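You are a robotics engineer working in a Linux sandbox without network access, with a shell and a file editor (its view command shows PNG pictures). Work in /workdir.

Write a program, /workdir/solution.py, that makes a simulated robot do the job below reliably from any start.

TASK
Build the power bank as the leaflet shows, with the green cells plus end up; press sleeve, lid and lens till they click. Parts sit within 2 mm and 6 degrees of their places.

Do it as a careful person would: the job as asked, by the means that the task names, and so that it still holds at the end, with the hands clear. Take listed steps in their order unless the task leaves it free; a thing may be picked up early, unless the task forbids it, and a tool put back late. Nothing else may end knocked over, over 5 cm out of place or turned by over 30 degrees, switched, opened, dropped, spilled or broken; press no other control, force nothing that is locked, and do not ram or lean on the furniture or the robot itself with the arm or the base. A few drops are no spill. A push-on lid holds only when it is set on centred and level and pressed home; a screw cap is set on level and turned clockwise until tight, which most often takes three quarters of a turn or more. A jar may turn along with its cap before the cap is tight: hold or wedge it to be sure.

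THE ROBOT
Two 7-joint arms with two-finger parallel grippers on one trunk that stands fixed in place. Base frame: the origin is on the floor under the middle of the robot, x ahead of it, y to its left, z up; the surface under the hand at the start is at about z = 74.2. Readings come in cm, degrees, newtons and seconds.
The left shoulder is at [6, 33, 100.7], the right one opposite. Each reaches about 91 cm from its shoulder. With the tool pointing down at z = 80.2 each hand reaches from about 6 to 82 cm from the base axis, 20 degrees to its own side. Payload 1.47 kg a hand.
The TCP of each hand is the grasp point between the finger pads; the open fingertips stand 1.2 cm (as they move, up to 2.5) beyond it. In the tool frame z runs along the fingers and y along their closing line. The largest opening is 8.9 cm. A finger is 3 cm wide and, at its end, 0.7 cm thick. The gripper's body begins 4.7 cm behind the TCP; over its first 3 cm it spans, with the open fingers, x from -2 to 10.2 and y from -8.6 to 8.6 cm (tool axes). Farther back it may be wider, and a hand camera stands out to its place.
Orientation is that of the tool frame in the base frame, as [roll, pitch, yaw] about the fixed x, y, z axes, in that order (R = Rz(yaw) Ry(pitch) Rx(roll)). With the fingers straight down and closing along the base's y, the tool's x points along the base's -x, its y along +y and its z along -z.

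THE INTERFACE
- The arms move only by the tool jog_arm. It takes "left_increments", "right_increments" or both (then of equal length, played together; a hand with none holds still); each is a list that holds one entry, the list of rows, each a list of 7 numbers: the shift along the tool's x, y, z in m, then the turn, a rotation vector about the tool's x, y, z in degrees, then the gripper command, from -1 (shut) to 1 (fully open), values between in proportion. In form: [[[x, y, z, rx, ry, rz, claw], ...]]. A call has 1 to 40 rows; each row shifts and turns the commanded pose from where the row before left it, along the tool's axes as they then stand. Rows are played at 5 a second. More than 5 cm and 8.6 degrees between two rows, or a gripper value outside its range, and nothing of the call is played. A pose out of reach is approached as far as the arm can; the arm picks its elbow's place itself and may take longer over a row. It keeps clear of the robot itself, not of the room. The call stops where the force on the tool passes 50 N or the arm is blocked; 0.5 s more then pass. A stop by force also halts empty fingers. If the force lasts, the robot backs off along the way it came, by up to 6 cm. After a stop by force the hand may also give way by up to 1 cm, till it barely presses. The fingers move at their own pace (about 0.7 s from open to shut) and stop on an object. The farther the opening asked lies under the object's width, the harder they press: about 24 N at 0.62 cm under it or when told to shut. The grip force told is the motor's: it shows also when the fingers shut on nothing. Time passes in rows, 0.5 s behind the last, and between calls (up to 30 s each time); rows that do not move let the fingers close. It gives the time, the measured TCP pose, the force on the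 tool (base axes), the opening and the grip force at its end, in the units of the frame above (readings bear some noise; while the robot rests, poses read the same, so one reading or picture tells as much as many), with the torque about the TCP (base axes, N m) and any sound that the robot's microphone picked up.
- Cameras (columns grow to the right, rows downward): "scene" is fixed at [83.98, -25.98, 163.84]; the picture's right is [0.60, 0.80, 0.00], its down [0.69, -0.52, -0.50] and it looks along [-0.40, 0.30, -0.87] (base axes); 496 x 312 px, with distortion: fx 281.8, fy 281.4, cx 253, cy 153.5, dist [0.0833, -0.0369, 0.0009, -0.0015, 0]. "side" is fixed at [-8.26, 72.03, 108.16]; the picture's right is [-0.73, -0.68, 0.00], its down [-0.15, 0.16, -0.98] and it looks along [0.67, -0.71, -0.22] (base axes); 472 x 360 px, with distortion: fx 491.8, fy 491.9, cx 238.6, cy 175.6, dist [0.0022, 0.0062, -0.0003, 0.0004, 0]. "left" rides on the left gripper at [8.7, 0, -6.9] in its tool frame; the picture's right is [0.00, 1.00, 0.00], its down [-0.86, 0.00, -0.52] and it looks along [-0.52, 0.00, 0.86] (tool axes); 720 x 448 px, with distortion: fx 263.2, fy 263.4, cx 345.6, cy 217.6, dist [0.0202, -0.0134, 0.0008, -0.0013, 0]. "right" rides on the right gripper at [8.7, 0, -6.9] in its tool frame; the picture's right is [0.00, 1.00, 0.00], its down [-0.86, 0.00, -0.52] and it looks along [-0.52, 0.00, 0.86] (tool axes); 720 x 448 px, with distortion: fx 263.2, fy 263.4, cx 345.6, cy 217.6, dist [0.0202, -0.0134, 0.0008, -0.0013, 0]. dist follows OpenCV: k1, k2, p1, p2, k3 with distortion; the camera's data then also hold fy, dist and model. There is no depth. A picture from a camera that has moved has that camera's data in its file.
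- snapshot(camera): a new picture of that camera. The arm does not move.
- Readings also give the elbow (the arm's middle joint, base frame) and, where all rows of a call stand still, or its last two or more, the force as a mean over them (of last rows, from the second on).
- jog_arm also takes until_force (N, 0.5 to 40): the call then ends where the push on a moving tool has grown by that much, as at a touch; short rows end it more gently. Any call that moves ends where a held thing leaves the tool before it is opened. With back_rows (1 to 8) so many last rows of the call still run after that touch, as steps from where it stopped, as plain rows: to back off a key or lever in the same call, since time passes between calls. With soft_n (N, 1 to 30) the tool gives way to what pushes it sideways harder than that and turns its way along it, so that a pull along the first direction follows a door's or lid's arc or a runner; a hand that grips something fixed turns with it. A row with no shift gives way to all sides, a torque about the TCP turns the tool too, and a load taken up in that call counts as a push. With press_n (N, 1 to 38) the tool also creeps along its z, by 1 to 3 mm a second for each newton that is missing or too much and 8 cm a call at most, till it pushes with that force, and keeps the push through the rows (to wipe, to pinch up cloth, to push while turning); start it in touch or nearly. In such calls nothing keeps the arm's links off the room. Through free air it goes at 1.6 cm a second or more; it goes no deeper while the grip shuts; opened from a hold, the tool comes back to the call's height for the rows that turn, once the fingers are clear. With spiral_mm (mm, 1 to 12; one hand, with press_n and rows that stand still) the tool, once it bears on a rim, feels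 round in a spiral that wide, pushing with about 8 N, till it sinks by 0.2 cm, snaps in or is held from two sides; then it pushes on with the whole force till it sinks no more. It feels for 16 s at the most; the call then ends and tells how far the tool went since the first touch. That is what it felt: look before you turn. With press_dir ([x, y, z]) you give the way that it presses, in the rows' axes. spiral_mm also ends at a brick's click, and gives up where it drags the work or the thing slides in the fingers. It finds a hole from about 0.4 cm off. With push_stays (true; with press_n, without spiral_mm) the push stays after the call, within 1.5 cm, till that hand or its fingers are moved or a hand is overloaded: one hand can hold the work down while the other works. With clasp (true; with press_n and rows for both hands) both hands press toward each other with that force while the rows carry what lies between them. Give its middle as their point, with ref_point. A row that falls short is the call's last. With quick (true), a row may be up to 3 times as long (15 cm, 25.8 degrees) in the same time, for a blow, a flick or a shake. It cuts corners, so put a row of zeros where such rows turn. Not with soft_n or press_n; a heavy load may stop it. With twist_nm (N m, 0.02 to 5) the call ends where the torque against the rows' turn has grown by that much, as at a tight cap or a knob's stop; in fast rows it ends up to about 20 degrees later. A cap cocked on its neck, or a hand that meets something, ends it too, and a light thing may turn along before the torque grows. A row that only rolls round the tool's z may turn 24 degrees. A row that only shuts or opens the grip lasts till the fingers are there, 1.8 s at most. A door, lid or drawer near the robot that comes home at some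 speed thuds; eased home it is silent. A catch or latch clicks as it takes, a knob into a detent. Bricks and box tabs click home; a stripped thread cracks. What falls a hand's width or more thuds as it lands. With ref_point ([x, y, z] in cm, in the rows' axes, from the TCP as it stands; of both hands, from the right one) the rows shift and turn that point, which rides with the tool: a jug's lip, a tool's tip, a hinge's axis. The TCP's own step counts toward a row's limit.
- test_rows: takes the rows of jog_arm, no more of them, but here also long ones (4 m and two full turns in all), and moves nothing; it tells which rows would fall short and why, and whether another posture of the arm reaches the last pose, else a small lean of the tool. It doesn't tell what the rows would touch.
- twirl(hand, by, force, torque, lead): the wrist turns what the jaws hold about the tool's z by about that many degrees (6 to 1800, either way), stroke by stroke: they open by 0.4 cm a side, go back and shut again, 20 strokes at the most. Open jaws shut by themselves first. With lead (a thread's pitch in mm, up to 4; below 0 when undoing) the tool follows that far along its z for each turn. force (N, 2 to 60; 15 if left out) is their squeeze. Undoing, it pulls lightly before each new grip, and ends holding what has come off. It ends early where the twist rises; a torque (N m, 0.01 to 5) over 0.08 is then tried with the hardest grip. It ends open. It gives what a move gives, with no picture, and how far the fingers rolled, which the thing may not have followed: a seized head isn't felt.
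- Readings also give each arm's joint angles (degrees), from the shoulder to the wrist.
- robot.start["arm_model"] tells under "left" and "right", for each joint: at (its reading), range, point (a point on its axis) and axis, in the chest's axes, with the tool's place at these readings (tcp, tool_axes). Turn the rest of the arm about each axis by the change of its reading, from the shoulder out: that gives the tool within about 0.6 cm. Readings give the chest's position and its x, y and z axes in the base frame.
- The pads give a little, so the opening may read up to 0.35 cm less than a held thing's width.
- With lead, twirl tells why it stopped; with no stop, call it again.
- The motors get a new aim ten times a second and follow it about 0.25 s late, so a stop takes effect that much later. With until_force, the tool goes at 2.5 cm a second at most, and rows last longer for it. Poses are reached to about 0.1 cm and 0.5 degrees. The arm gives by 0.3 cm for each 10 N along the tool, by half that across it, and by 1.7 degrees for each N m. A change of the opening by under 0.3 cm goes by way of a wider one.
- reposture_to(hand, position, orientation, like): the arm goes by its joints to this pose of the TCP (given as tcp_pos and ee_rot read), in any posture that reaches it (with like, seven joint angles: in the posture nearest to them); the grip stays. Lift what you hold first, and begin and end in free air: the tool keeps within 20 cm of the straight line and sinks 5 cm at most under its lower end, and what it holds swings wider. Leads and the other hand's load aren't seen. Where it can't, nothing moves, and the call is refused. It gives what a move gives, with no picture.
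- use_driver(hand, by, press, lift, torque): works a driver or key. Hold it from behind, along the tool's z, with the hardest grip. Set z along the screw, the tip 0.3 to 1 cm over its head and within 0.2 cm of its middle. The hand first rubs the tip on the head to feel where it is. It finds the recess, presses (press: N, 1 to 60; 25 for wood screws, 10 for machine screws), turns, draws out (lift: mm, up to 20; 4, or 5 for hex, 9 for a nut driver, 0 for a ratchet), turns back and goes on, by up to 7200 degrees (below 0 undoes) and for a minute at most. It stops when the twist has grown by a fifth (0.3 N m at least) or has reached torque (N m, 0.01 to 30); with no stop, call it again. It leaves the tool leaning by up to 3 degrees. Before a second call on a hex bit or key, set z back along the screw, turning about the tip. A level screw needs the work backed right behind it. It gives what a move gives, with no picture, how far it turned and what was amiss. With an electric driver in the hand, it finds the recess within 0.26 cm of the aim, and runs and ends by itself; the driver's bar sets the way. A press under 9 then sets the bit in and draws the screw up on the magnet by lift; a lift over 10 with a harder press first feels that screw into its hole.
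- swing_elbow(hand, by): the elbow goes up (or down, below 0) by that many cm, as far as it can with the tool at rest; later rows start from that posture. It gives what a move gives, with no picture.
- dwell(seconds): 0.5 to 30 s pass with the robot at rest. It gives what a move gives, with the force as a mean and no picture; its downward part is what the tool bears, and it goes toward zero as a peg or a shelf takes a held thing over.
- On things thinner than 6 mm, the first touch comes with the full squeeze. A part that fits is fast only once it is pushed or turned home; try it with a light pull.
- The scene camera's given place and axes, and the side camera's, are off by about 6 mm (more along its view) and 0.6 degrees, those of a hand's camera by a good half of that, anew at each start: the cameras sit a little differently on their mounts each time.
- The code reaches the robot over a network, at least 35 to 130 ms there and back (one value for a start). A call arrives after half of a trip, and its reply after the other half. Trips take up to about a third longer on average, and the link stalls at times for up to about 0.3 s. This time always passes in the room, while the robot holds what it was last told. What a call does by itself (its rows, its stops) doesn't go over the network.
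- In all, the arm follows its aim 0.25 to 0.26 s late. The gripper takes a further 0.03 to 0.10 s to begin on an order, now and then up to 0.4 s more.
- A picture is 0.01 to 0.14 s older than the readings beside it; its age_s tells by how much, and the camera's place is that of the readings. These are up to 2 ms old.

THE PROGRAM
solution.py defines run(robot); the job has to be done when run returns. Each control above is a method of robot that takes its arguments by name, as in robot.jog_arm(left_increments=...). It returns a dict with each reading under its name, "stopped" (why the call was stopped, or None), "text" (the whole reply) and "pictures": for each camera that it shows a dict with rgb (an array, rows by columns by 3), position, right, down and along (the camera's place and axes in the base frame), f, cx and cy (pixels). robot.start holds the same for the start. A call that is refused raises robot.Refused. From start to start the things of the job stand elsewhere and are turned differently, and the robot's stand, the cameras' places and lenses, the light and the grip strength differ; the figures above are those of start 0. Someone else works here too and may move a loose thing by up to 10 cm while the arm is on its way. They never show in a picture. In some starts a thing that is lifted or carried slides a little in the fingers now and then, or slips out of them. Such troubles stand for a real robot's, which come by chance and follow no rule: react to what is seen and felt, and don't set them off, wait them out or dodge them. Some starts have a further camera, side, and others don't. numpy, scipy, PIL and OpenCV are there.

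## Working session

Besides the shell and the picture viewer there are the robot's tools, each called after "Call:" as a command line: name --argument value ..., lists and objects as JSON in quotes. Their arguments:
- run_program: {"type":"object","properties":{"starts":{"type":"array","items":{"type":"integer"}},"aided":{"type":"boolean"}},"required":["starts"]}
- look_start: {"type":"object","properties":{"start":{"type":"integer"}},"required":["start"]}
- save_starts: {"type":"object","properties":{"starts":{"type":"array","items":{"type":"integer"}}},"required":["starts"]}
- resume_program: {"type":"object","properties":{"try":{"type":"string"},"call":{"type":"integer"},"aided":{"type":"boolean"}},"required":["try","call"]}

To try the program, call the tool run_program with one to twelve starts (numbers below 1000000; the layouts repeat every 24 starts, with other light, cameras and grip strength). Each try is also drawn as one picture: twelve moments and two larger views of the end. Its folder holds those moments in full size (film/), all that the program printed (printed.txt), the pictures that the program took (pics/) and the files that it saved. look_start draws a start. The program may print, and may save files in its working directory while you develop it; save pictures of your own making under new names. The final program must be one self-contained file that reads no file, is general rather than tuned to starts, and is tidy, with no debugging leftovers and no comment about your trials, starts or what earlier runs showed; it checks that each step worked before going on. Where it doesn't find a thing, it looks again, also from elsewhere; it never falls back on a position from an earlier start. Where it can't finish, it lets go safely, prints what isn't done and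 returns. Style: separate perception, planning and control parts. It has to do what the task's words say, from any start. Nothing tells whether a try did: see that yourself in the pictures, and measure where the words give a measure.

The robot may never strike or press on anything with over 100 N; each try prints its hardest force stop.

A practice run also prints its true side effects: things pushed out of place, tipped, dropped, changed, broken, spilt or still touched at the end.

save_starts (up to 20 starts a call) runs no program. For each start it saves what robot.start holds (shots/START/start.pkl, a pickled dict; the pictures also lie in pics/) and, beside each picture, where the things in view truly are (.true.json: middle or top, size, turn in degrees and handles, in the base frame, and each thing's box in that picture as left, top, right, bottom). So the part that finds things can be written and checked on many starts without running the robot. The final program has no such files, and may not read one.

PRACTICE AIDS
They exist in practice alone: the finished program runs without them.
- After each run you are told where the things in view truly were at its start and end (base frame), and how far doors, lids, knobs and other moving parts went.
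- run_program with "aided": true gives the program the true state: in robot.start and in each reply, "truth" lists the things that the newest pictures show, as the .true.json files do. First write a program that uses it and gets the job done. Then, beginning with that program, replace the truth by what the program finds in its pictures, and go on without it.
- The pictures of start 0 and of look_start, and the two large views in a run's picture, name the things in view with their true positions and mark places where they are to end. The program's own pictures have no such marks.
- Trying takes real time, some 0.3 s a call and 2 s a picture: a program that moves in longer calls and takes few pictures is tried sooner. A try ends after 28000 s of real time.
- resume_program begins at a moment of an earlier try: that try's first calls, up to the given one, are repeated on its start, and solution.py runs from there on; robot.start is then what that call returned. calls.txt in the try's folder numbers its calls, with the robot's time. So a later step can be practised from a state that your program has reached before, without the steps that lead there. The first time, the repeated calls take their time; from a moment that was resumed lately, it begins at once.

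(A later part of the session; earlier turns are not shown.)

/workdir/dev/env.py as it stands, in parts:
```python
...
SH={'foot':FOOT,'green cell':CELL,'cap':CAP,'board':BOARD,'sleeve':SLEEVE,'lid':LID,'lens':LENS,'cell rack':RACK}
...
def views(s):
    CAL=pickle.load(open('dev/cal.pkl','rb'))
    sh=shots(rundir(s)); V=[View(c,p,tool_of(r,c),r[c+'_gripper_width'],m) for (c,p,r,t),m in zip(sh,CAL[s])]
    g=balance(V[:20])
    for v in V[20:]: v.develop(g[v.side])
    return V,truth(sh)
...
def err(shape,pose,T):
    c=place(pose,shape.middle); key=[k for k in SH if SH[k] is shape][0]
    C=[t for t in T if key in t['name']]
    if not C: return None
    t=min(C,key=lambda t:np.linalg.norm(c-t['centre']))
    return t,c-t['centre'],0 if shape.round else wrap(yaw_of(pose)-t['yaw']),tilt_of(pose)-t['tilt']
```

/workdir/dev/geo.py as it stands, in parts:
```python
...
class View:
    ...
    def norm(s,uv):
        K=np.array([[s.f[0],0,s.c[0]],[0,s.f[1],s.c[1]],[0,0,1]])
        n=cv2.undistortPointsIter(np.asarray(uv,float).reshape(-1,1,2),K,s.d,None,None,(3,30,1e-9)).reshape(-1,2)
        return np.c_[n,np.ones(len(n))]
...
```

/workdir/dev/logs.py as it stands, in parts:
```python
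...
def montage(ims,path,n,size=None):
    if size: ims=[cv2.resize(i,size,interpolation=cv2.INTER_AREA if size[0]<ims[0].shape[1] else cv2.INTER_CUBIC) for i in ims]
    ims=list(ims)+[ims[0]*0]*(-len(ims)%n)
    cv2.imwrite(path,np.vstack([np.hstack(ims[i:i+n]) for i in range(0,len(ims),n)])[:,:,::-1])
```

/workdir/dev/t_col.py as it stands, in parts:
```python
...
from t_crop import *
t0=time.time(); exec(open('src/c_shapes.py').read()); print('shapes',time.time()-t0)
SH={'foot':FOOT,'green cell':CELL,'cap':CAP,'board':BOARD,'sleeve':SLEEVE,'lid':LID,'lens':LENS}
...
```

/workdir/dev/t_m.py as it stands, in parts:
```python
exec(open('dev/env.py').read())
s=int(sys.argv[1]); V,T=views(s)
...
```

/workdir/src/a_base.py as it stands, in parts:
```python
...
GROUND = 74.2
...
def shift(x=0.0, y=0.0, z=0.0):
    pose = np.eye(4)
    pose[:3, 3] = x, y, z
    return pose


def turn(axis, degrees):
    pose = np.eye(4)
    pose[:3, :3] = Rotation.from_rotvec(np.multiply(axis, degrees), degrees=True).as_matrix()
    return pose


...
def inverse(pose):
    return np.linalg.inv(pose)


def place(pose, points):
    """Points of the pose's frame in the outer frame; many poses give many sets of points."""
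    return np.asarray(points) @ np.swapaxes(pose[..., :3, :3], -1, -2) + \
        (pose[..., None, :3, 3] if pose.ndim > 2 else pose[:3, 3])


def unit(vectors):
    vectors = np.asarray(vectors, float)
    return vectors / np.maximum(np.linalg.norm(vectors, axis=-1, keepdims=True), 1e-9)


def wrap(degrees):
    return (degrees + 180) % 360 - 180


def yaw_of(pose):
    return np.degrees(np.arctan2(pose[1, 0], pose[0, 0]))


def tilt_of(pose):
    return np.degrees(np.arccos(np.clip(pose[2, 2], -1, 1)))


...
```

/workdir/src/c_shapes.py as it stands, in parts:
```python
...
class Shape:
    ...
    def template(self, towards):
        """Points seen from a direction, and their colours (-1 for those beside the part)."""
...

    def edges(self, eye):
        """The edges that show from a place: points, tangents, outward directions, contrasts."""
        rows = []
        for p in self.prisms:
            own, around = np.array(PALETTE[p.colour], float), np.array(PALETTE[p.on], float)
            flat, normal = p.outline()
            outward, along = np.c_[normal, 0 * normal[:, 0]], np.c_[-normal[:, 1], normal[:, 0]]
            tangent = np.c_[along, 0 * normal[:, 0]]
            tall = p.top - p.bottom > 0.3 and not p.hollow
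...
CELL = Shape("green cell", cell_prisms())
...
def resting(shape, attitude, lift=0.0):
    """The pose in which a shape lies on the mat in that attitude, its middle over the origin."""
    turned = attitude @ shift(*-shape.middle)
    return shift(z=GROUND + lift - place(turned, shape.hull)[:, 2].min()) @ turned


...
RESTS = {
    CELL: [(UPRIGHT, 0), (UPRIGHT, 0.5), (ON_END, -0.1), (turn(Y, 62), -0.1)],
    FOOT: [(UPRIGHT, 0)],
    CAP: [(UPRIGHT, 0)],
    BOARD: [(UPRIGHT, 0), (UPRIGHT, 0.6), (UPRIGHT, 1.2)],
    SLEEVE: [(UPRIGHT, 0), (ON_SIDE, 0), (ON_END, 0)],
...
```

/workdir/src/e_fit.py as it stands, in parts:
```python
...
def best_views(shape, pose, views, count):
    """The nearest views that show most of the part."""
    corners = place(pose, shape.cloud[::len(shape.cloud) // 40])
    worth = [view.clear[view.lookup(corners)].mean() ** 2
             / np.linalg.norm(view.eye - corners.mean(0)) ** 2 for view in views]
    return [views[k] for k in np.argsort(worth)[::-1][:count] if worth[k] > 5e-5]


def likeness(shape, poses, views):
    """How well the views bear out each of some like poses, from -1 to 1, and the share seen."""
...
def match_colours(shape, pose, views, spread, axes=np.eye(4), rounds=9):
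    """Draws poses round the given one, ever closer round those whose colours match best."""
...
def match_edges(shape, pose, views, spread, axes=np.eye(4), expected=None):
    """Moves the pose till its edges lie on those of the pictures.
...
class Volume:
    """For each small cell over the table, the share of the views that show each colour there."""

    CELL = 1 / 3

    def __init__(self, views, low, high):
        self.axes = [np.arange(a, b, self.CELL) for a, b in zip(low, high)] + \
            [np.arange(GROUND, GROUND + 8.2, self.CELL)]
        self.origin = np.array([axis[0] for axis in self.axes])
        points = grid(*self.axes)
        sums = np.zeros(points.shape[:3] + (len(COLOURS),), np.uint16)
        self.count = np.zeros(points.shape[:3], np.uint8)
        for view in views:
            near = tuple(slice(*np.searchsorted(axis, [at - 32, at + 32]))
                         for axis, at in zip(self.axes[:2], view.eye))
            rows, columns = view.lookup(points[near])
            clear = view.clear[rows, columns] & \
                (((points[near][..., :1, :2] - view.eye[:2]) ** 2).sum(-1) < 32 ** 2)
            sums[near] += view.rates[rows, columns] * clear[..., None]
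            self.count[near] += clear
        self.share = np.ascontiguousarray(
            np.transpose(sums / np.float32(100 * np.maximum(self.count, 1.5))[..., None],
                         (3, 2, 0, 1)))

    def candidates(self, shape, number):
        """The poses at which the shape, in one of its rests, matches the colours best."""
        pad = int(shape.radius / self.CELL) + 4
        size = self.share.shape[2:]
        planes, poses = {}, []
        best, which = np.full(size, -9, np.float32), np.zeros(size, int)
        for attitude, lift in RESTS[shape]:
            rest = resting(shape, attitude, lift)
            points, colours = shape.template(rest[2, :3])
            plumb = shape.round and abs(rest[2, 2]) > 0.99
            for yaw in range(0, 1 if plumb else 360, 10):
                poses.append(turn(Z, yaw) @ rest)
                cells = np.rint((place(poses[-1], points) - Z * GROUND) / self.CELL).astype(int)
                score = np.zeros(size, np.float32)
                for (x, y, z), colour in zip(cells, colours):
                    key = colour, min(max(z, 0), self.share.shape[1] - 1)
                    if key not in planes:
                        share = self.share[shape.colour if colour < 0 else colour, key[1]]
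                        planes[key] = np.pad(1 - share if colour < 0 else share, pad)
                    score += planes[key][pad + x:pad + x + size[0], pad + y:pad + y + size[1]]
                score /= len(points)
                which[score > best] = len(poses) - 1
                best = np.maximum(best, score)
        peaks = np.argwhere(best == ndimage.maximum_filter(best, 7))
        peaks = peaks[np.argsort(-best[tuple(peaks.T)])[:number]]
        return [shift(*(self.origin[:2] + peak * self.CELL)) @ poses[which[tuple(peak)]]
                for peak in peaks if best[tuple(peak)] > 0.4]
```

View /workdir/dev/m.png

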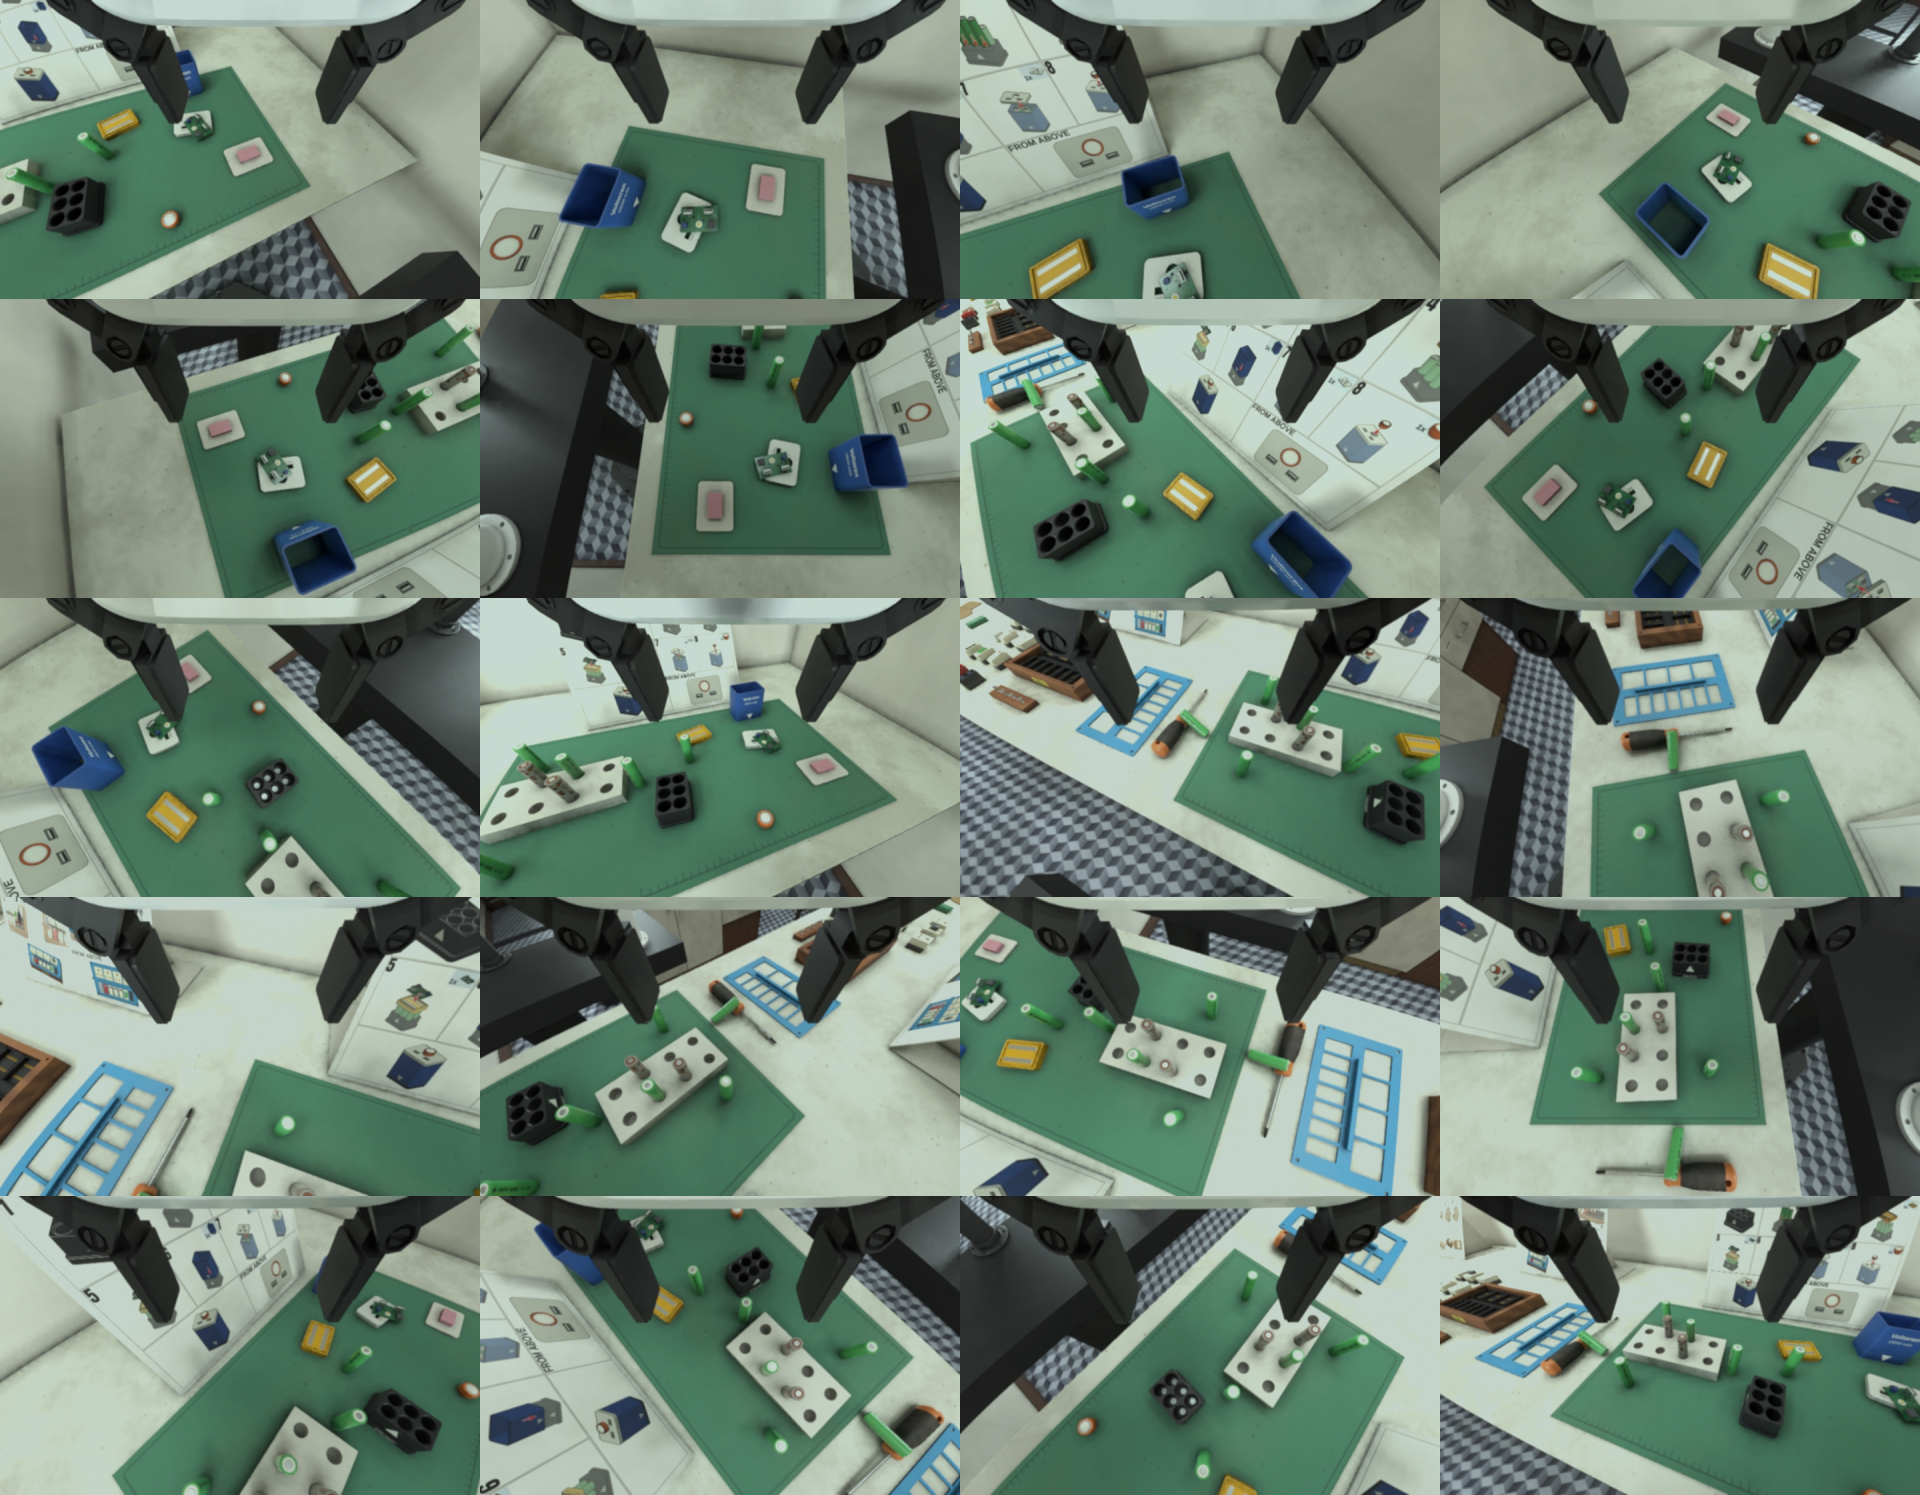

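```bash
cd /workdir; cat > dev/t_vol.py <<'E'
exec(open('dev/env.py').read())
s=int(sys.argv[1]); V,T=views(s)
vol=Volume(V[:20],(26,-50),(90,54))
ims=[]
for c,zs in (('mat',[0]),('white',[3]),('white',[7]),('black',range(2,10)),('green',range(0,20)),('pcb',range(0,7)),('yellow',range(0,5)),('orange',range(0,5)),('blue',range(8,24))):
    a=vol.share[COLOURS.index(c)][list(zs)].max(0)[::-1,::-1]
    im=cv2.applyColorMap(np.uint8(255*np.clip(a,0,1)),cv2.COLORMAP_VIRIDIS)[:,:,::-1].copy(); im=cv2.resize(im,None,fx=2,fy=2,interpolation=cv2.INTER_NEAREST); cv2.putText(im,c,(5,20),0,0.7,(255,255,255),2); ims.append(im)
montage(ims,'dev/m.png',3)
E
python dev/t_vol.py 6
```

```text
(no output)
```

View /workdir/dev/m.png

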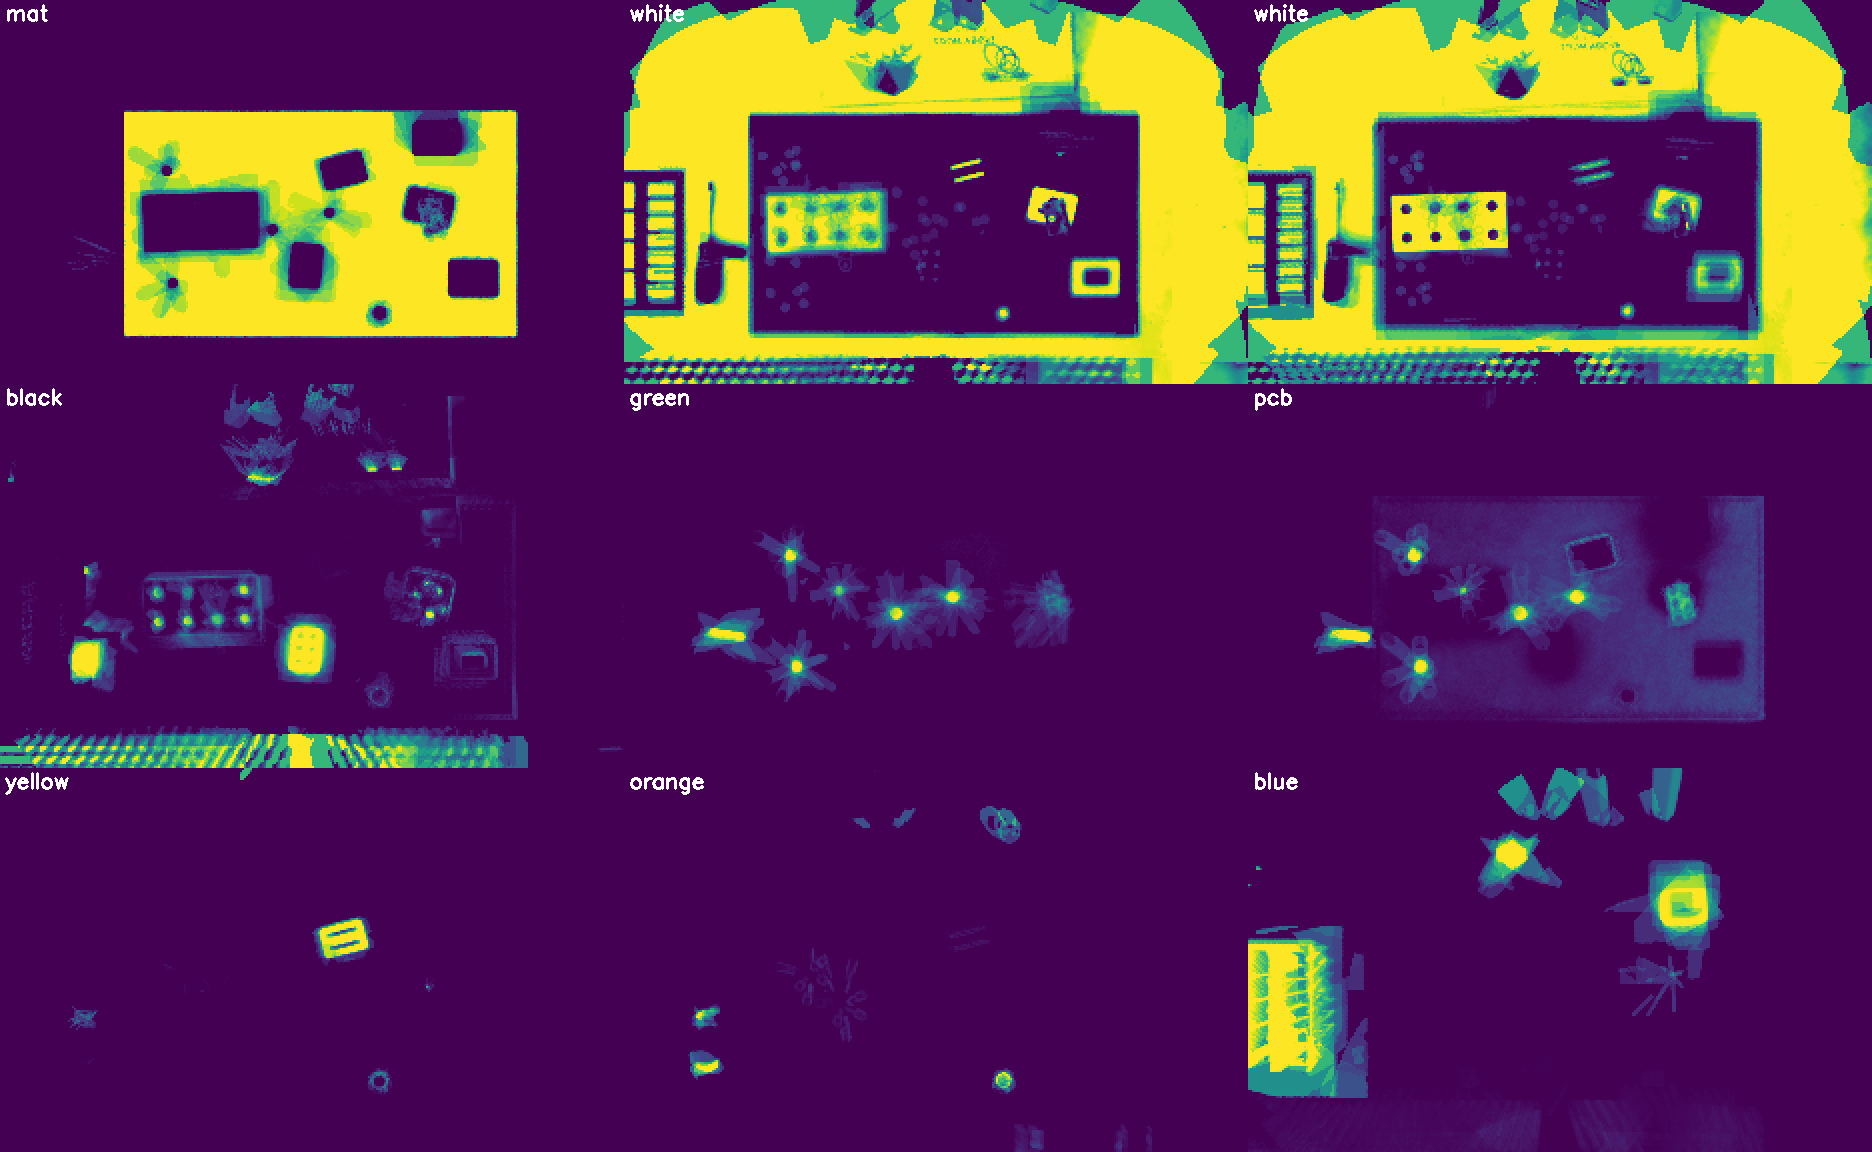

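```bash
cd /workdir; python - <<'E'
s=open('src/e_fit.py').read()
a=s.index('    def candidates(self')
s=s[:a]+'''    def mean(self, colour, points):
        """For each place on the table, the colour's mean share at points that lie so round it."""
        pad, (layers, rows, columns) = self.PAD, self.share.shape[1:]
        total = np.zeros((rows - 2 * pad, columns - 2 * pad), np.float32)
        for x, y, z in np.rint((points - Z * GROUND) / self.CELL).astype(int):
            total += self.share[colour, min(max(z, 0), layers - 1),
                                pad + x:rows - pad + x, pad + y:columns - pad + y]
        return total / len(points)

    def candidates(self, shape, number):
        """The poses at which the shape, in one of its rests, matches the colours best."""
        found = []
        for attitude, lift in RESTS[shape]:
            rest = resting(shape, attitude, lift)
            groups, halo = shape.probes(rest)
            powers = np.sqrt([len(points) for points in groups.values()])
            plumb = shape.round and abs(rest[2, 2]) > 0.99
            poses = [turn(Z, yaw) @ rest for yaw in range(0, 1 if plumb else 360, 10)]
            scores = np.array([
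                np.prod([(self.mean(colour, place(pose, points)) + 0.05) ** power
                         for (colour, points), power in zip(groups.items(), powers / powers.sum())],
                        axis=0) * (1 - 0.8 * self.mean(shape.colour, place(pose, halo)))
                for pose in poses])
            best = scores.max(0)
            for x, y in np.argwhere((best == ndimage.maximum_filter(best, 7)) & (best > 0.2)):
                found.append((best[x, y], shift(self.axes[0][x], self.axes[1][y])
                              @ poses[scores[:, x, y].argmax()]))
        return [pose for _, pose in sorted(found, key=lambda pair: -pair[0])[:number]]
'''
s=s.replace('''    CELL = 1 / 3
''','''    CELL, PAD = 1 / 3, 36
''').replace('''        self.share = np.ascontiguousarray(
            np.transpose(sums / np.float32(100 * np.maximum(self.count, 1.5))[..., None],
                         (3, 2, 0, 1)))
''','''        share = sums / np.float32(100 * np.maximum(self.count, 2))[..., None]
        self.share = np.pad(np.transpose(share, (3, 2, 0, 1)).copy(),
                            [(0, 0), (0, 0), (self.PAD,) * 2, (self.PAD,) * 2])
''').replace('''        self.origin = np.array([axis[0] for axis in self.axes])
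''','')
open('src/e_fit.py','w').write(s)
s=open('src/c_shapes.py').read()
s=s.replace('''    def edges(self, eye):''','''    def probes(self, rest):
        """Points that show from above and aslant in a rest, by their colour; and a ring round."""
        ways = [Z, 1.3 * Z + X, 1.3 * Z - X, 1.3 * Z + Y, 1.3 * Z - Y]
        templates = [self.template(way @ rest[:3, :3]) for way in ways]
        points, colours = (np.concatenate(column) for column in zip(*templates))
        random = np.random.default_rng(0)
        groups = {colour: random.permutation(points[colours == colour])[
            :int(2.5 * np.sqrt((colours == colour).sum()))] for colour in set(colours) - {-1}}
        ring = templates[0][0][templates[0][1] < 0]
        nearest = self.cloud[np.linalg.norm(ring[:, None] - self.cloud, axis=-1).argmin(1)]
        away = (ring - nearest) @ rest[:3, :3].T * [1, 1, 0]
        return groups, ring + 0.5 * unit(away) @ rest[:3, :3]

    def edges(self, eye):''')
open('src/c_shapes.py','w').write(s)
E
cat > dev/t_seed.py <<'E'
exec(open('dev/env.py').read())
for s in map(int,sys.argv[1:]):
    V,T=views(s); t0=time.time(); vol=Volume(V[:20],(28,-46),(86,52)); out=[]
    for n,sh in SH.items():
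        C=vol.candidates(sh,30 if sh is CELL else 8)
        for t in T:
            if n in t['name']:
                ranks=[i for i,P in enumerate(C) if np.linalg.norm(place(P,sh.middle)-t['centre'])<0.9 and abs(tilt_of(P)-t['tilt'])<25 and (sh.round or abs(wrap(2*(yaw_of(P)-t['yaw'])))<30)]
                out.append(n[-5:]+':'+(str(ranks[0]) if ranks else 'MISS(t%d)'%t['tilt']))
    print(s,'%.1f'%(time.time()-t0),' '.join(out),flush=True)
E
(python dev/t_seed.py 0 1 2 3 4 5 6 7 8 9 10 11 > /tmp/a.txt & python dev/t_seed.py 12 13 14 15 16 17 18 19 20 21 22 23 >/tmp/b.txt; wait); cat /tmp/a.txt /tmp/b.txt
```

```text
0 3.7 foot:MISS(t0)  cell:MISS(t0)  cell:MISS(t0)  cell:MISS(t0)  cell:MISS(t0)  cell:MISS(t0)  cell:MISS(t0) cap:MISS(t0) board:MISS(t0) leeve:MISS(t0) lid:0 lens:MISS(t0)  rack:0
1 3.1 foot:MISS(t0)  cell:MISS(t0)  cell:MISS(t0)  cell:MISS(t0)  cell:MISS(t0)  cell:MISS(t0)  cell:MISS(t0) cap:3 board:0 leeve:MISS(t0) lid:0 lens:1  rack:0
2 3.1 foot:MISS(t0)  cell:MISS(t0)  cell:MISS(t0)  cell:MISS(t0)  cell:MISS(t90)  cell:MISS(t0)  cell:MISS(t0) cap:0 board:5 leeve:MISS(t0) lid:MISS(t0) lens:MISS(t0)  rack:MISS(t0)
3 4.3 foot:MISS(t0)  cell:MISS(t90)  cell:MISS(t0)  cell:4  cell:MISS(t0)  cell:MISS(t0)  cell:3 cap:MISS(t0) board:0 leeve:MISS(t0) lid:0 lens:0  rack:0
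4 3.1 foot:MISS(t0)  cell:MISS(t0)  cell:8  cell:MISS(t0)  cell:MISS(t0)  cell:MISS(t0)  cell:MISS(t0) cap:MISS(t0) board:0 leeve:MISS(t0) lid:MISS(t0) lens:3  rack:0
5 3.6 foot:MISS(t0)  cell:MISS(t0)  cell:MISS(t0)  cell:MISS(t0)  cell:MISS(t0)  cell:6  cell:MISS(t0) cap:1 board:0 leeve:MISS(t0) lid:MISS(t0) lens:MISS(t0)  rack:4
6 4.7 foot:MISS(t0)  cell:3  cell:MISS(t0)  cell:MISS(t0)  cell:MISS(t0)  cell:MISS(t0)  cell:MISS(t0) cap:MISS(t0) board:0 leeve:MISS(t0) lid:5 lens:0  rack:0
7 4.4 foot:MISS(t0)  cell:MISS(t0)  cell:MISS(t0)  cell:MISS(t0)  cell:MISS(t0)  cell:MISS(t0)  cell:MISS(t0) cap:MISS(t0) board:0 leeve:MISS(t0) lid:0 lens:2  rack:0
8 4.4 foot:MISS(t0)  cell:MISS(t0)  cell:MISS(t0)  cell:MISS(t0)  cell:MISS(t90)  cell:MISS(t0)  cell:MISS(t0) cap:MISS(t0) board:0 leeve:MISS(t0) lid:MISS(t0) lens:MISS(t0)  rack:0
9 4.6 foot:MISS(t0)  cell:0  cell:MISS(t0)  cell:MISS(t0)  cell:MISS(t0)  cell:MISS(t0)  cell:MISS(t0) cap:MISS(t0) board:0 leeve:MISS(t0) lid:0 lens:0  rack:0
10 4.3 foot:MISS(t0)  cell:MISS(t0)  cell:MISS(t0)  cell:20  cell:MISS(t0)  cell:MISS(t0)  cell:MISS(t0) cap:2 board:0 leeve:MISS(t0) lid:MISS(t0) lens:5  rack:0
11 3.1 foot:MISS(t0)  cell:MISS(t0)  cell:MISS(t0)  cell:MISS(t0)  cell:6  cell:MISS(t0)  cell:MISS(t0) cap:MISS(t0) board:3 leeve:MISS(t2) lid:0 lens:0  rack:0
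12 3.7 foot:MISS(t0)  cell:MISS(t0)  cell:MISS(t0)  cell:MISS(t0)  cell:MISS(t0)  cell:MISS(t0)  cell:MISS(t0) cap:MISS(t0) board:MISS(t6) leeve:MISS(t0) lid:3 lens:2  rack:0
13 3.0 foot:MISS(t0)  cell:MISS(t0)  cell:MISS(t0)  cell:MISS(t0)  cell:MISS(t0)  cell:0  cell:MISS(t0) cap:MISS(t0) board:0 leeve:MISS(t0) lid:0 lens:0  rack:MISS(t0)
14 3.1 foot:MISS(t0)  cell:3  cell:MISS(t0)  cell:MISS(t0)  cell:MISS(t0)  cell:MISS(t0)  cell:MISS(t0) cap:MISS(t0) board:0 leeve:MISS(t0) lid:0 lens:1  rack:MISS(t0)
15 3.2 foot:MISS(t0)  cell:MISS(t0)  cell:MISS(t0)  cell:MISS(t0)  cell:MISS(t0)  cell:MISS(t0)  cell:MISS(t0) cap:0 board:0 leeve:MISS(t0) lid:3 lens:1  rack:0
16 3.5 foot:MISS(t0)  cell:MISS(t0)  cell:MISS(t0)  cell:MISS(t0)  cell:MISS(t0)  cell:MISS(t0)  cell:MISS(t0) cap:5 board:0 leeve:MISS(t0) lid:0 lens:MISS(t0)  rack:MISS(t0)
17 3.5 foot:MISS(t0)  cell:MISS(t0)  cell:1  cell:MISS(t0)  cell:MISS(t0)  cell:MISS(t0)  cell:MISS(t0) cap:MISS(t0) board:0 leeve:MISS(t0) lid:MISS(t0) lens:7  rack:0
18 3.7 foot:MISS(t0)  cell:MISS(t0)  cell:MISS(t0)  cell:15  cell:MISS(t0)  cell:MISS(t0)  cell:MISS(t0) cap:MISS(t0) board:0 leeve:MISS(t0) lid:MISS(t0) lens:0  rack:0
19 4.1 foot:MISS(t0)  cell:MISS(t0)  cell:MISS(t0)  cell:MISS(t0)  cell:MISS(t0)  cell:MISS(t0)  cell:MISS(t0) cap:5 board:0 leeve:MISS(t0) lid:MISS(t0) lens:0  rack:MISS(t0)
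20 3.7 foot:MISS(t0)  cell:MISS(t0)  cell:MISS(t0)  cell:MISS(t0)  cell:MISS(t0)  cell:MISS(t0)  cell:MISS(t0) cap:MISS(t0) board:0 leeve:MISS(t0) lid:4 lens:1  rack:0
21 3.2 foot:MISS(t0)  cell:MISS(t0)  cell:MISS(t0)  cell:MISS(t0)  cell:MISS(t0)  cell:MISS(t0)  cell:MISS(t0) cap:0 board:0 leeve:MISS(t0) lid:MISS(t0) lens:1  rack:0
22 3.2 foot:MISS(t0)  cell:11  cell:MISS(t0)  cell:MISS(t0)  cell:3  cell:MISS(t0)  cell:MISS(t0) cap:MISS(t0) board:5 leeve:MISS(t0) lid:0 lens:4  rack:0
23 3.2 foot:MISS(t0)  cell:MISS(t90)  cell:7  cell:MISS(t0)  cell:MISS(t0)  cell:16  cell:MISS(t0) cap:MISS(t0) board:MISS(t0) leeve:MISS(t0) lid:0 lens:3  rack:0
```

```bash
cd /workdir; cat > /tmp/t.py <<'E'
exec(open('dev/env.py').read())
V,T=views(6); vol=Volume(V[:20],(28,-46),(86,52))
for n in ('foot','green cell','sleeve'):
    sh=SH[n]; t=[t for t in T if n in t['name'] and t['tilt']==0][0]
    rest=resting(sh,UPRIGHT); g,h=sh.probes(rest); P=turn(Z,t['yaw'])@rest
    i=np.searchsorted(vol.axes[0],t['centre'][0]-.16); j=np.searchsorted(vol.axes[1],t['centre'][1]-.16)
    print(n,rest[:3,3],{COLOURS[c]:(len(p),round(float(vol.mean(c,place(P,p))[i,j]),2),p.mean(0)) for c,p in g.items()},len(h),vol.mean(sh.colour,place(P,h))[i,j])
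    print([place(P,sh.middle) for P in vol.candidates(sh,4)],t['centre'])
E
python /tmp/t.py
```

```text
foot [ 0.    0.   74.18] {'metal': (15, 1.72, array([0.23, 0.36, 0.78])), 'grey': (54, 18.32, array([-0.26,  0.19,  3.57])), 'black': (59, 23.45, array([-0.42,  0.3 ,  1.64]))} 56 9.452524
[array([31.  , 21.67, 75.98]), array([29.33, 21.33, 75.98]), array([ 30.33, -16.33,  75.98]), array([ 31.  , -14.33,  75.98])] [45.5, 2.9, 76.0]
green cell [ 0.    0.   74.17] {'white': (29, 2.88, array([-0.09,  0.01,  6.47])), 'green': (40, 4.16, array([ 0.02, -0.04,  4.08]))} 28 2.9967937
[array([60.33, 26.  , 74.98]), array([59.33, 25.67, 76.39]), array([59.33, 27.33, 74.97]), array([48.  , 37.67, 76.39])] [42.6, 25.1, 77.4]
sleeve [ 0.    0.   74.18] {'blue': (67, 18.51, array([-0.42, -0.64,  4.64]))} 76 8.459182
[array([ 74.33, -17.33,  78.03]), array([ 73.33, -15.  ,  78.03]), array([ 72.33, -21.67,  78.03]), array([ 66.33, -25.  ,  78.03])] [66.7, -18.8, 78.0]
```

```bash
cd /workdir; sed -i 's/np.float32(100 \* np.maximum(self.count, 2))/np.float32(100.0 * np.maximum(self.count, 2))/' src/e_fit.py
(python dev/t_seed.py 0 1 2 3 4 5 6 7 8 9 10 11 > /tmp/a.txt & python dev/t_seed.py 12 13 14 15 16 17 18 19 20 21 22 23 >/tmp/b.txt; wait); cat /tmp/a.txt /tmp/b.txt
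```

```text
0 3.5 foot:4  cell:4  cell:3  cell:2  cell:5  cell:1  cell:0 cap:0 board:0 leeve:2 lid:0 lens:0  rack:0
1 3.0 foot:0  cell:5  cell:3  cell:6  cell:1  cell:8  cell:7 cap:0 board:0 leeve:1 lid:0 lens:0  rack:0
2 3.4 foot:4  cell:4  cell:21  cell:6  cell:0  cell:7  cell:3 cap:0 board:0 leeve:3 lid:1 lens:0  rack:0
3 3.6 foot:0  cell:1  cell:17  cell:6  cell:2  cell:9  cell:8 cap:0 board:0 leeve:6 lid:0 lens:0  rack:0
4 3.4 foot:0  cell:8  cell:MISS(t59)  cell:5  cell:1  cell:14  cell:10 cap:0 board:0 leeve:1 lid:1 lens:0  rack:0
5 3.1 foot:0  cell:6  cell:5  cell:11  cell:1  cell:MISS(t90)  cell:2 cap:0 board:0 leeve:MISS(t0) lid:1 lens:0  rack:0
6 3.7 foot:0  cell:0  cell:5  cell:4  cell:3  cell:22  cell:7 cap:0 board:0 leeve:2 lid:1 lens:0  rack:0
7 3.1 foot:0  cell:8  cell:21  cell:3  cell:1  cell:0  cell:2 cap:0 board:0 leeve:MISS(t0) lid:0 lens:0  rack:0
8 3.3 foot:0  cell:4  cell:11  cell:6  cell:0  cell:3  cell:9 cap:0 board:0 leeve:1 lid:0 lens:0  rack:0
9 3.4 foot:0  cell:0  cell:6  cell:12  cell:5  cell:3  cell:13 cap:0 board:0 leeve:3 lid:0 lens:0  rack:0
10 3.9 foot:0  cell:4  cell:1  cell:2  cell:0  cell:6  cell:5 cap:0 board:0 leeve:MISS(t0) lid:0 lens:0  rack:0
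11 4.1 foot:0  cell:3  cell:6  cell:7  cell:1  cell:MISS(t0)  cell:5 cap:0 board:0 leeve:MISS(t2) lid:0 lens:0  rack:0
12 4.1 foot:0  cell:10  cell:4  cell:2  cell:0  cell:5  cell:7 cap:0 board:0 leeve:6 lid:0 lens:0  rack:0
13 3.1 foot:1  cell:4  cell:18  cell:7  cell:0  cell:17  cell:6 cap:0 board:0 leeve:3 lid:0 lens:0  rack:0
14 3.3 foot:0  cell:1  cell:14  cell:3  cell:0  cell:4  cell:2 cap:0 board:0 leeve:3 lid:0 lens:0  rack:0
15 3.9 foot:7  cell:9  cell:8  cell:4  cell:1  cell:12  cell:5 cap:0 board:0 leeve:4 lid:0 lens:0  rack:0
16 3.2 foot:1  cell:10  cell:8  cell:2  cell:0  cell:3  cell:1 cap:0 board:0 leeve:MISS(t0) lid:0 lens:0  rack:0
17 3.0 foot:0  cell:7  cell:0  cell:2  cell:9  cell:3  cell:5 cap:0 board:0 leeve:2 lid:1 lens:0  rack:0
18 3.1 foot:0  cell:6  cell:5  cell:1  cell:2  cell:0  cell:3 cap:0 board:0 leeve:MISS(t0) lid:0 lens:0  rack:0
19 3.0 foot:0  cell:7  cell:9  cell:5  cell:1  cell:23  cell:0 cap:0 board:0 leeve:1 lid:1 lens:0  rack:0
20 3.3 foot:0  cell:6  cell:3  cell:2  cell:0  cell:7  cell:4 cap:0 board:0 leeve:2 lid:0 lens:0  rack:0
21 3.6 foot:0  cell:9  cell:23  cell:7  cell:4  cell:3  cell:6 cap:0 board:0 leeve:3 lid:0 lens:0  rack:0
22 3.6 foot:MISS(t0)  cell:MISS(t63)  cell:6  cell:5  cell:0  cell:8  cell:9 cap:0 board:0 leeve:2 lid:0 lens:0  rack:0
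23 3.5 foot:0  cell:0  cell:4  cell:10  cell:3  cell:12  cell:2 cap:0 board:0 leeve:MISS(t0) lid:0 lens:0  rack:0
```

```bash
cd /workdir; cat > src/f_find.py <<'E'


@dataclass(eq=False)
class Thing:
    shape: Shape
    pose: np.ndarray
    quality: float = 0.0

    @property
    def middle(self):
        return place(self.pose, self.shape.middle)

    @property
    def cloud(self):
        return place(self.pose, self.shape.cloud)

    @property
    def hull(self):
        return place(self.pose, self.shape.hull)


def settled(shape, pose):
    """The pose set square if it nearly is, and onto the mat if it nearly lies on it."""
    middle, up = place(pose, shape.middle), pose[2, :3]
    face = np.eye(3)[np.abs(up).argmax()] * np.sign(up[np.abs(up).argmax()])
    if shape.round and abs(up[2]) < 0.5:
        face = unit(up * [1, 1, 0])
    if face @ up < np.cos(np.radians(6)):
        return None
    square = pose.copy()
    square[:3, :3] = pose[:3, :3] @ Rotation.align_vectors(up, face)[0].as_matrix()
    square = shift(*(middle - place(square, shape.middle))) @ square
    lift = place(square, shape.hull)[:, 2].min() - GROUND
    return shift(z=-lift) @ square if lift < 0.3 else square


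def judge(shape, pose, views, edges):
    """One figure for how well colours and edges bear out a pose; over 0.5 is a good match."""
    return 0.5 * (likeness(shape, pose[None], views)[0][0] + edges)


def fit(shape, pose, views):
    """The thing as it best matches the views, from a pose that is a few mm off."""
    pose, edges = match_edges(shape, match_colours(shape, pose, views, FREE), views, FREE)
    square = settled(shape, pose)
    if square is not None:
        square, square_edges = match_edges(shape, square, views, LEVEL)
        if square_edges > edges - 0.04:
            pose, edges = square, square_edges
    return Thing(shape, pose, judge(shape, pose, views, edges))


def search(shape, volume, views, count):
    """Up to so many things of one shape, the best first."""
    rough = []
    for pose in volume.candidates(shape, 24 + 4 * count):
        near = best_views(shape, pose, views, 5)
        if len(near) > 1:
            pose = match_colours(shape, pose, near, np.multiply(FREE, 1.5), rounds=4)
            rough.append(Thing(shape, pose, likeness(shape, pose[None], near)[0][0]))
    rough.sort(key=lambda thing: -thing.quality)
    fits = [fit(shape, thing.pose, best_views(shape, thing.pose, views, 6))
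            for thing in rough[:3 + 2 * count]]
    found = []
    for thing in sorted(fits, key=lambda thing: -thing.quality):
        if not any(overlap(thing, other) for other in found):
            found.append(thing)
    return found[:count + 1]


def overlap(thing, other):
    """Whether two things would share the same room."""
    inside = np.abs(place(inverse(other.pose), thing.cloud) - other.shape.middle) < \
        np.r_[other.shape.half, other.shape.height / 2] * (0.85 if other.shape.round else 1)
    return inside.all(1).mean() > 0.06 or np.linalg.norm(thing.middle - other.middle) < 1.2
E
cat > dev/t_find.py <<'E'
exec(open('dev/env.py').read())
R={}
for s in map(int,sys.argv[2:]):
    V,T=views(s); t0=time.time(); vol=Volume(V[:20],(29,-46),(86,52)); out=[]
    for n,sh in SH.items():
        cnt=6 if sh is CELL else 1
        F=search(sh,vol,V[:20],cnt); o=[]; R[s,n]=[(f.pose,f.quality) for f in F]
        for i,f in enumerate(F):
            t,e,ey,et=err(sh,f.pose,T); ey=wrap(2*ey)/2
            if sh is CELL: et=min(abs(et),abs(180-tilt_of(f.pose)-t['tilt']))
            ok=np.linalg.norm(e[:2])<0.2 and abs(e[2])<0.25 and abs(ey)<3 and abs(et)<4
            o.append('%.2f'%f.quality+('' if ok and i<cnt else ('x' if i>=cnt and not ok else '!!%s y%.0f t%.0f'%(e,ey,et))))
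        out.append(n[-4:]+' '+' '.join(o))
    print(s,'%.0fs'%(time.time()-t0),' | '.join(out),flush=True)
pickle.dump(R,open('/tmp/found%s.pkl'%sys.argv[1],'wb'))
E
cat > dev/par.sh <<'E'
#!/bin/bash
export OMP_NUM_THREADS=1 OPENBLAS_NUM_THREADS=1
(python $1 a 0 1 2 3 4 5 6 7 8 9 10 11 > /tmp/a.txt 2>&1 & python $1 b 12 13 14 15 16 17 18 19 20 21 22 23 >/tmp/b.txt 2>&1; wait); cat /tmp/a.txt /tmp/b.txt
E
chmod +x dev/par.sh; time dev/par.sh dev/t_find.py
```

```text
0 33s foot 0.84 0.35x | cell 0.84 0.82 0.81 0.81 0.81 0.76 | cap 0.73 0.05x | oard 0.65 0.16x | eeve 0.84 | lid 0.94 0.55x | lens 0.80!![-0.04 -0.    0.12] y0 t9 0.39x | rack 0.73 0.45x
1 29s foot 0.81 0.32x | cell 0.85 0.84 0.84 0.83 0.83 0.81 | cap 0.67 | oard 0.60 0.16x | eeve 0.78 0.29x | lid 0.87 0.58x | lens 0.78 0.38x | rack 0.81 0.48x
2 39s foot 0.84 0.38x | cell 0.82 0.79 0.79 0.78 0.69 | cap 0.73 0.01x | oard 0.57 0.15x | eeve 0.84 0.30x | lid 0.78 0.56x | lens 0.82!![ 0.1  -0.04  0.13] y0 t6 0.35x | rack 0.48!![  4.71 -58.68   0.02] y86 t0
3 36s foot 0.83 0.25x | cell 0.86 0.77 0.75 0.70 0.68!![ 0.09  0.06 -0.13] y0 t5 0.65 | cap 0.74 | oard 0.55 0.14x | eeve 0.83 | lid 0.84 0.51x | lens 0.77!![-0.06  0.04  0.28] y0 t4 0.38x | rack 0.83 0.43x
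4 36s foot 0.84 0.26x | cell 0.84 0.83 0.81 0.79 0.76 0.73 | cap 0.77 0.02x | oard 0.66 0.14x | eeve 0.75 | lid 0.82 0.52x | lens 0.77!![-0.06 -0.    0.24] y0 t8 0.42x | rack 0.78 0.47x
5 38s foot 0.79 0.52x | cell 0.85 0.81 0.81 0.81 0.79 0.77 0.16x | cap 0.68 -0.01x | oard 0.48 0.17x | eeve 0.88 | lid 0.80 0.59x | lens 0.79!![-0.07  0.02  0.23] y0 t10 0.37x | rack 0.85 0.44x
6 38s foot 0.80 0.39x | cell 0.83 0.82 0.82 0.80 0.80 0.48 | cap 0.76 0.07x | oard 0.50 0.14x | eeve 0.79 | lid 0.52!![-11.42  66.11  -0.85] y-73 t18 0.52x | lens 0.82 0.37x | rack 0.76 0.48x
7 35s foot 0.83 0.31x | cell 0.85 0.83 0.80 0.74 0.65 0.53!![-0.59  0.06  0.06] y0 t11 | cap 0.73 | oard 0.59 0.13x | eeve 0.86 | lid 0.92 0.58x | lens 0.80!![-0.01 -0.02  0.12] y0 t9 0.37x | rack 0.79 0.47x
8 35s foot 0.83 0.29x | cell 0.84 0.83 0.80 0.76 0.71 0.59!![-0.1   0.2   0.17] y0 t0 | cap 0.55 0.01x | oard 0.57 0.16x | eeve 0.87 | lid 0.83 0.48x | lens 0.80!![-0.09  0.03  0.15] y0 t7 0.41x | rack 0.82 0.48x
9 25s foot 0.79 0.26x | cell 0.81 0.80 0.79 0.78 0.74 0.73 | cap 0.74 | oard 0.58 0.14x | eeve 0.76 0.28x | lid 0.84 0.55x | lens 0.80!![-0.08  0.08  0.22] y0 t6 0.40x | rack 0.79 0.48x
10 23s foot 0.82 0.30x | cell 0.83 0.83 0.82 0.80 0.79 0.76 | cap 0.74 0.02x | oard 0.59 0.16x | eeve 0.88 | lid 0.90 0.49x | lens 0.82!![ 0.06 -0.07  0.21] y0 t5 0.39x | rack 0.81 0.48x
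11 23s foot 0.80 0.31x | cell 0.83 0.81 0.80 0.79 0.79 0.46!![ 0.17 -0.41  0.08] y0 t7 | cap 0.73 -0.02x | oard 0.48 0.13x | eeve 0.90 | lid 0.88 0.56x | lens 0.73 0.37x | rack 0.77 0.48x
12 33s foot 0.80 0.39x | cell 0.81 0.80 0.80 0.79 0.75 0.69 0.21x | cap 0.74 0.00x | oard 0.59 0.16x | eeve 0.90 | lid 0.86 0.56x | lens 0.79!![-0.05  0.01  0.25] y0 t9 0.37x | rack 0.73 0.40x
13 28s foot 0.84 0.31x | cell 0.81 0.80 0.78 0.76 | cap 0.68 | oard 0.61 0.18x | eeve 0.84 | lid 0.88 0.58x | lens 0.79!![-0.04  0.    0.17] y0 t7 0.40x | rack 0.49!![ 22.01 -49.94   0.01] y9 t0 0.49x
14 40s foot 0.76 0.30x | cell 0.84 0.83 0.80 0.77 0.76 0.50 | cap 0.65 0.05x | oard 0.63 0.16x | eeve 0.82 | lid 0.89 0.62x | lens 0.76!![-0.06 -0.01  0.28] y0 t9 0.42x | rack 0.76 0.47x
15 38s foot 0.81 0.23x | cell 0.83 0.80 0.77 0.76 0.75 0.72 | cap 0.74 | oard 0.60 0.18x | eeve 0.86 | lid 0.90 0.50x | lens 0.83!![-0.03  0.01  0.13] y0 t6 0.43x | rack 0.82 0.45x
16 36s foot 0.84 0.46x | cell 0.84 0.80 0.80 0.79 0.76 0.60 | cap 0.68 -0.01x | oard 0.62 0.17x | eeve 0.89 | lid 0.93 0.55x | lens 0.82!![-0.09 -0.05  0.15] y0 t8 0.44x | rack 0.78 0.50x
17 37s foot 0.81 0.31x | cell 0.83 0.81 0.81 0.75 0.70 0.70 | cap 0.70 0.02x | oard 0.70 0.15x | eeve 0.82 | lid 0.76 0.59x | lens 0.79!![-0.02  0.1   0.18] y0 t5 0.39x | rack 0.49!![  8.42 -56.26   0.02] y88 t0 0.46x
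18 36s foot 0.82 0.21x | cell 0.87 0.86 0.81 0.80 0.76 0.74 | cap 0.36 -0.00x | oard 0.55 0.11x | eeve 0.90 | lid 0.85 0.57x | lens 0.84!![-0.04 -0.02  0.23] y0 t6 0.35x | rack 0.73 0.50x
19 36s foot 0.78 0.34x | cell 0.82 0.79 0.77 0.72 0.65 0.53 0.17x | cap 0.71 -0.01x | oard 0.65 0.17x | eeve 0.71 0.30x | lid 0.78 0.60x | lens 0.83!![-0.06 -0.02  0.09] y0 t6 0.39x | rack 0.77 0.46x
20 33s foot 0.83 0.46x | cell 0.84 0.84 0.83 0.83 0.82 0.77 | cap 0.72 | oard 0.58 0.18x | eeve 0.82 0.22x | lid 0.84 0.58x | lens 0.74 0.41x | rack 0.83 0.46x
21 25s foot 0.77 0.46x | cell 0.86 0.83 0.81 0.69 0.67 | cap 0.78 | oard 0.60 0.16x | eeve 0.77 0.33x | lid 0.87 0.57x | lens 0.81 0.36x | rack 0.79 0.44x
22 23s foot 0.84 0.32x | cell 0.82 0.81 0.79 0.77 0.75 0.64 | cap 0.73 | oard 0.58 0.14x | eeve 0.76 | lid 0.86 0.55x | lens 0.75!![ 0.01 -0.03  0.25] y0 t7 0.40x | rack 0.79 0.48x
23 23s foot 0.79 0.45x | cell 0.85 0.81 0.80 0.77 0.76 0.58 | cap 0.74 0.01x | oard 0.55 0.16x | eeve 0.92 | lid 0.93 0.51x | lens 0.88!![ 0.06 -0.    0.07] y0 t4 0.41x | rack 0.84 0.44x
real	6m50.985s
user	13m12.694s
sys	0m5.422s
```

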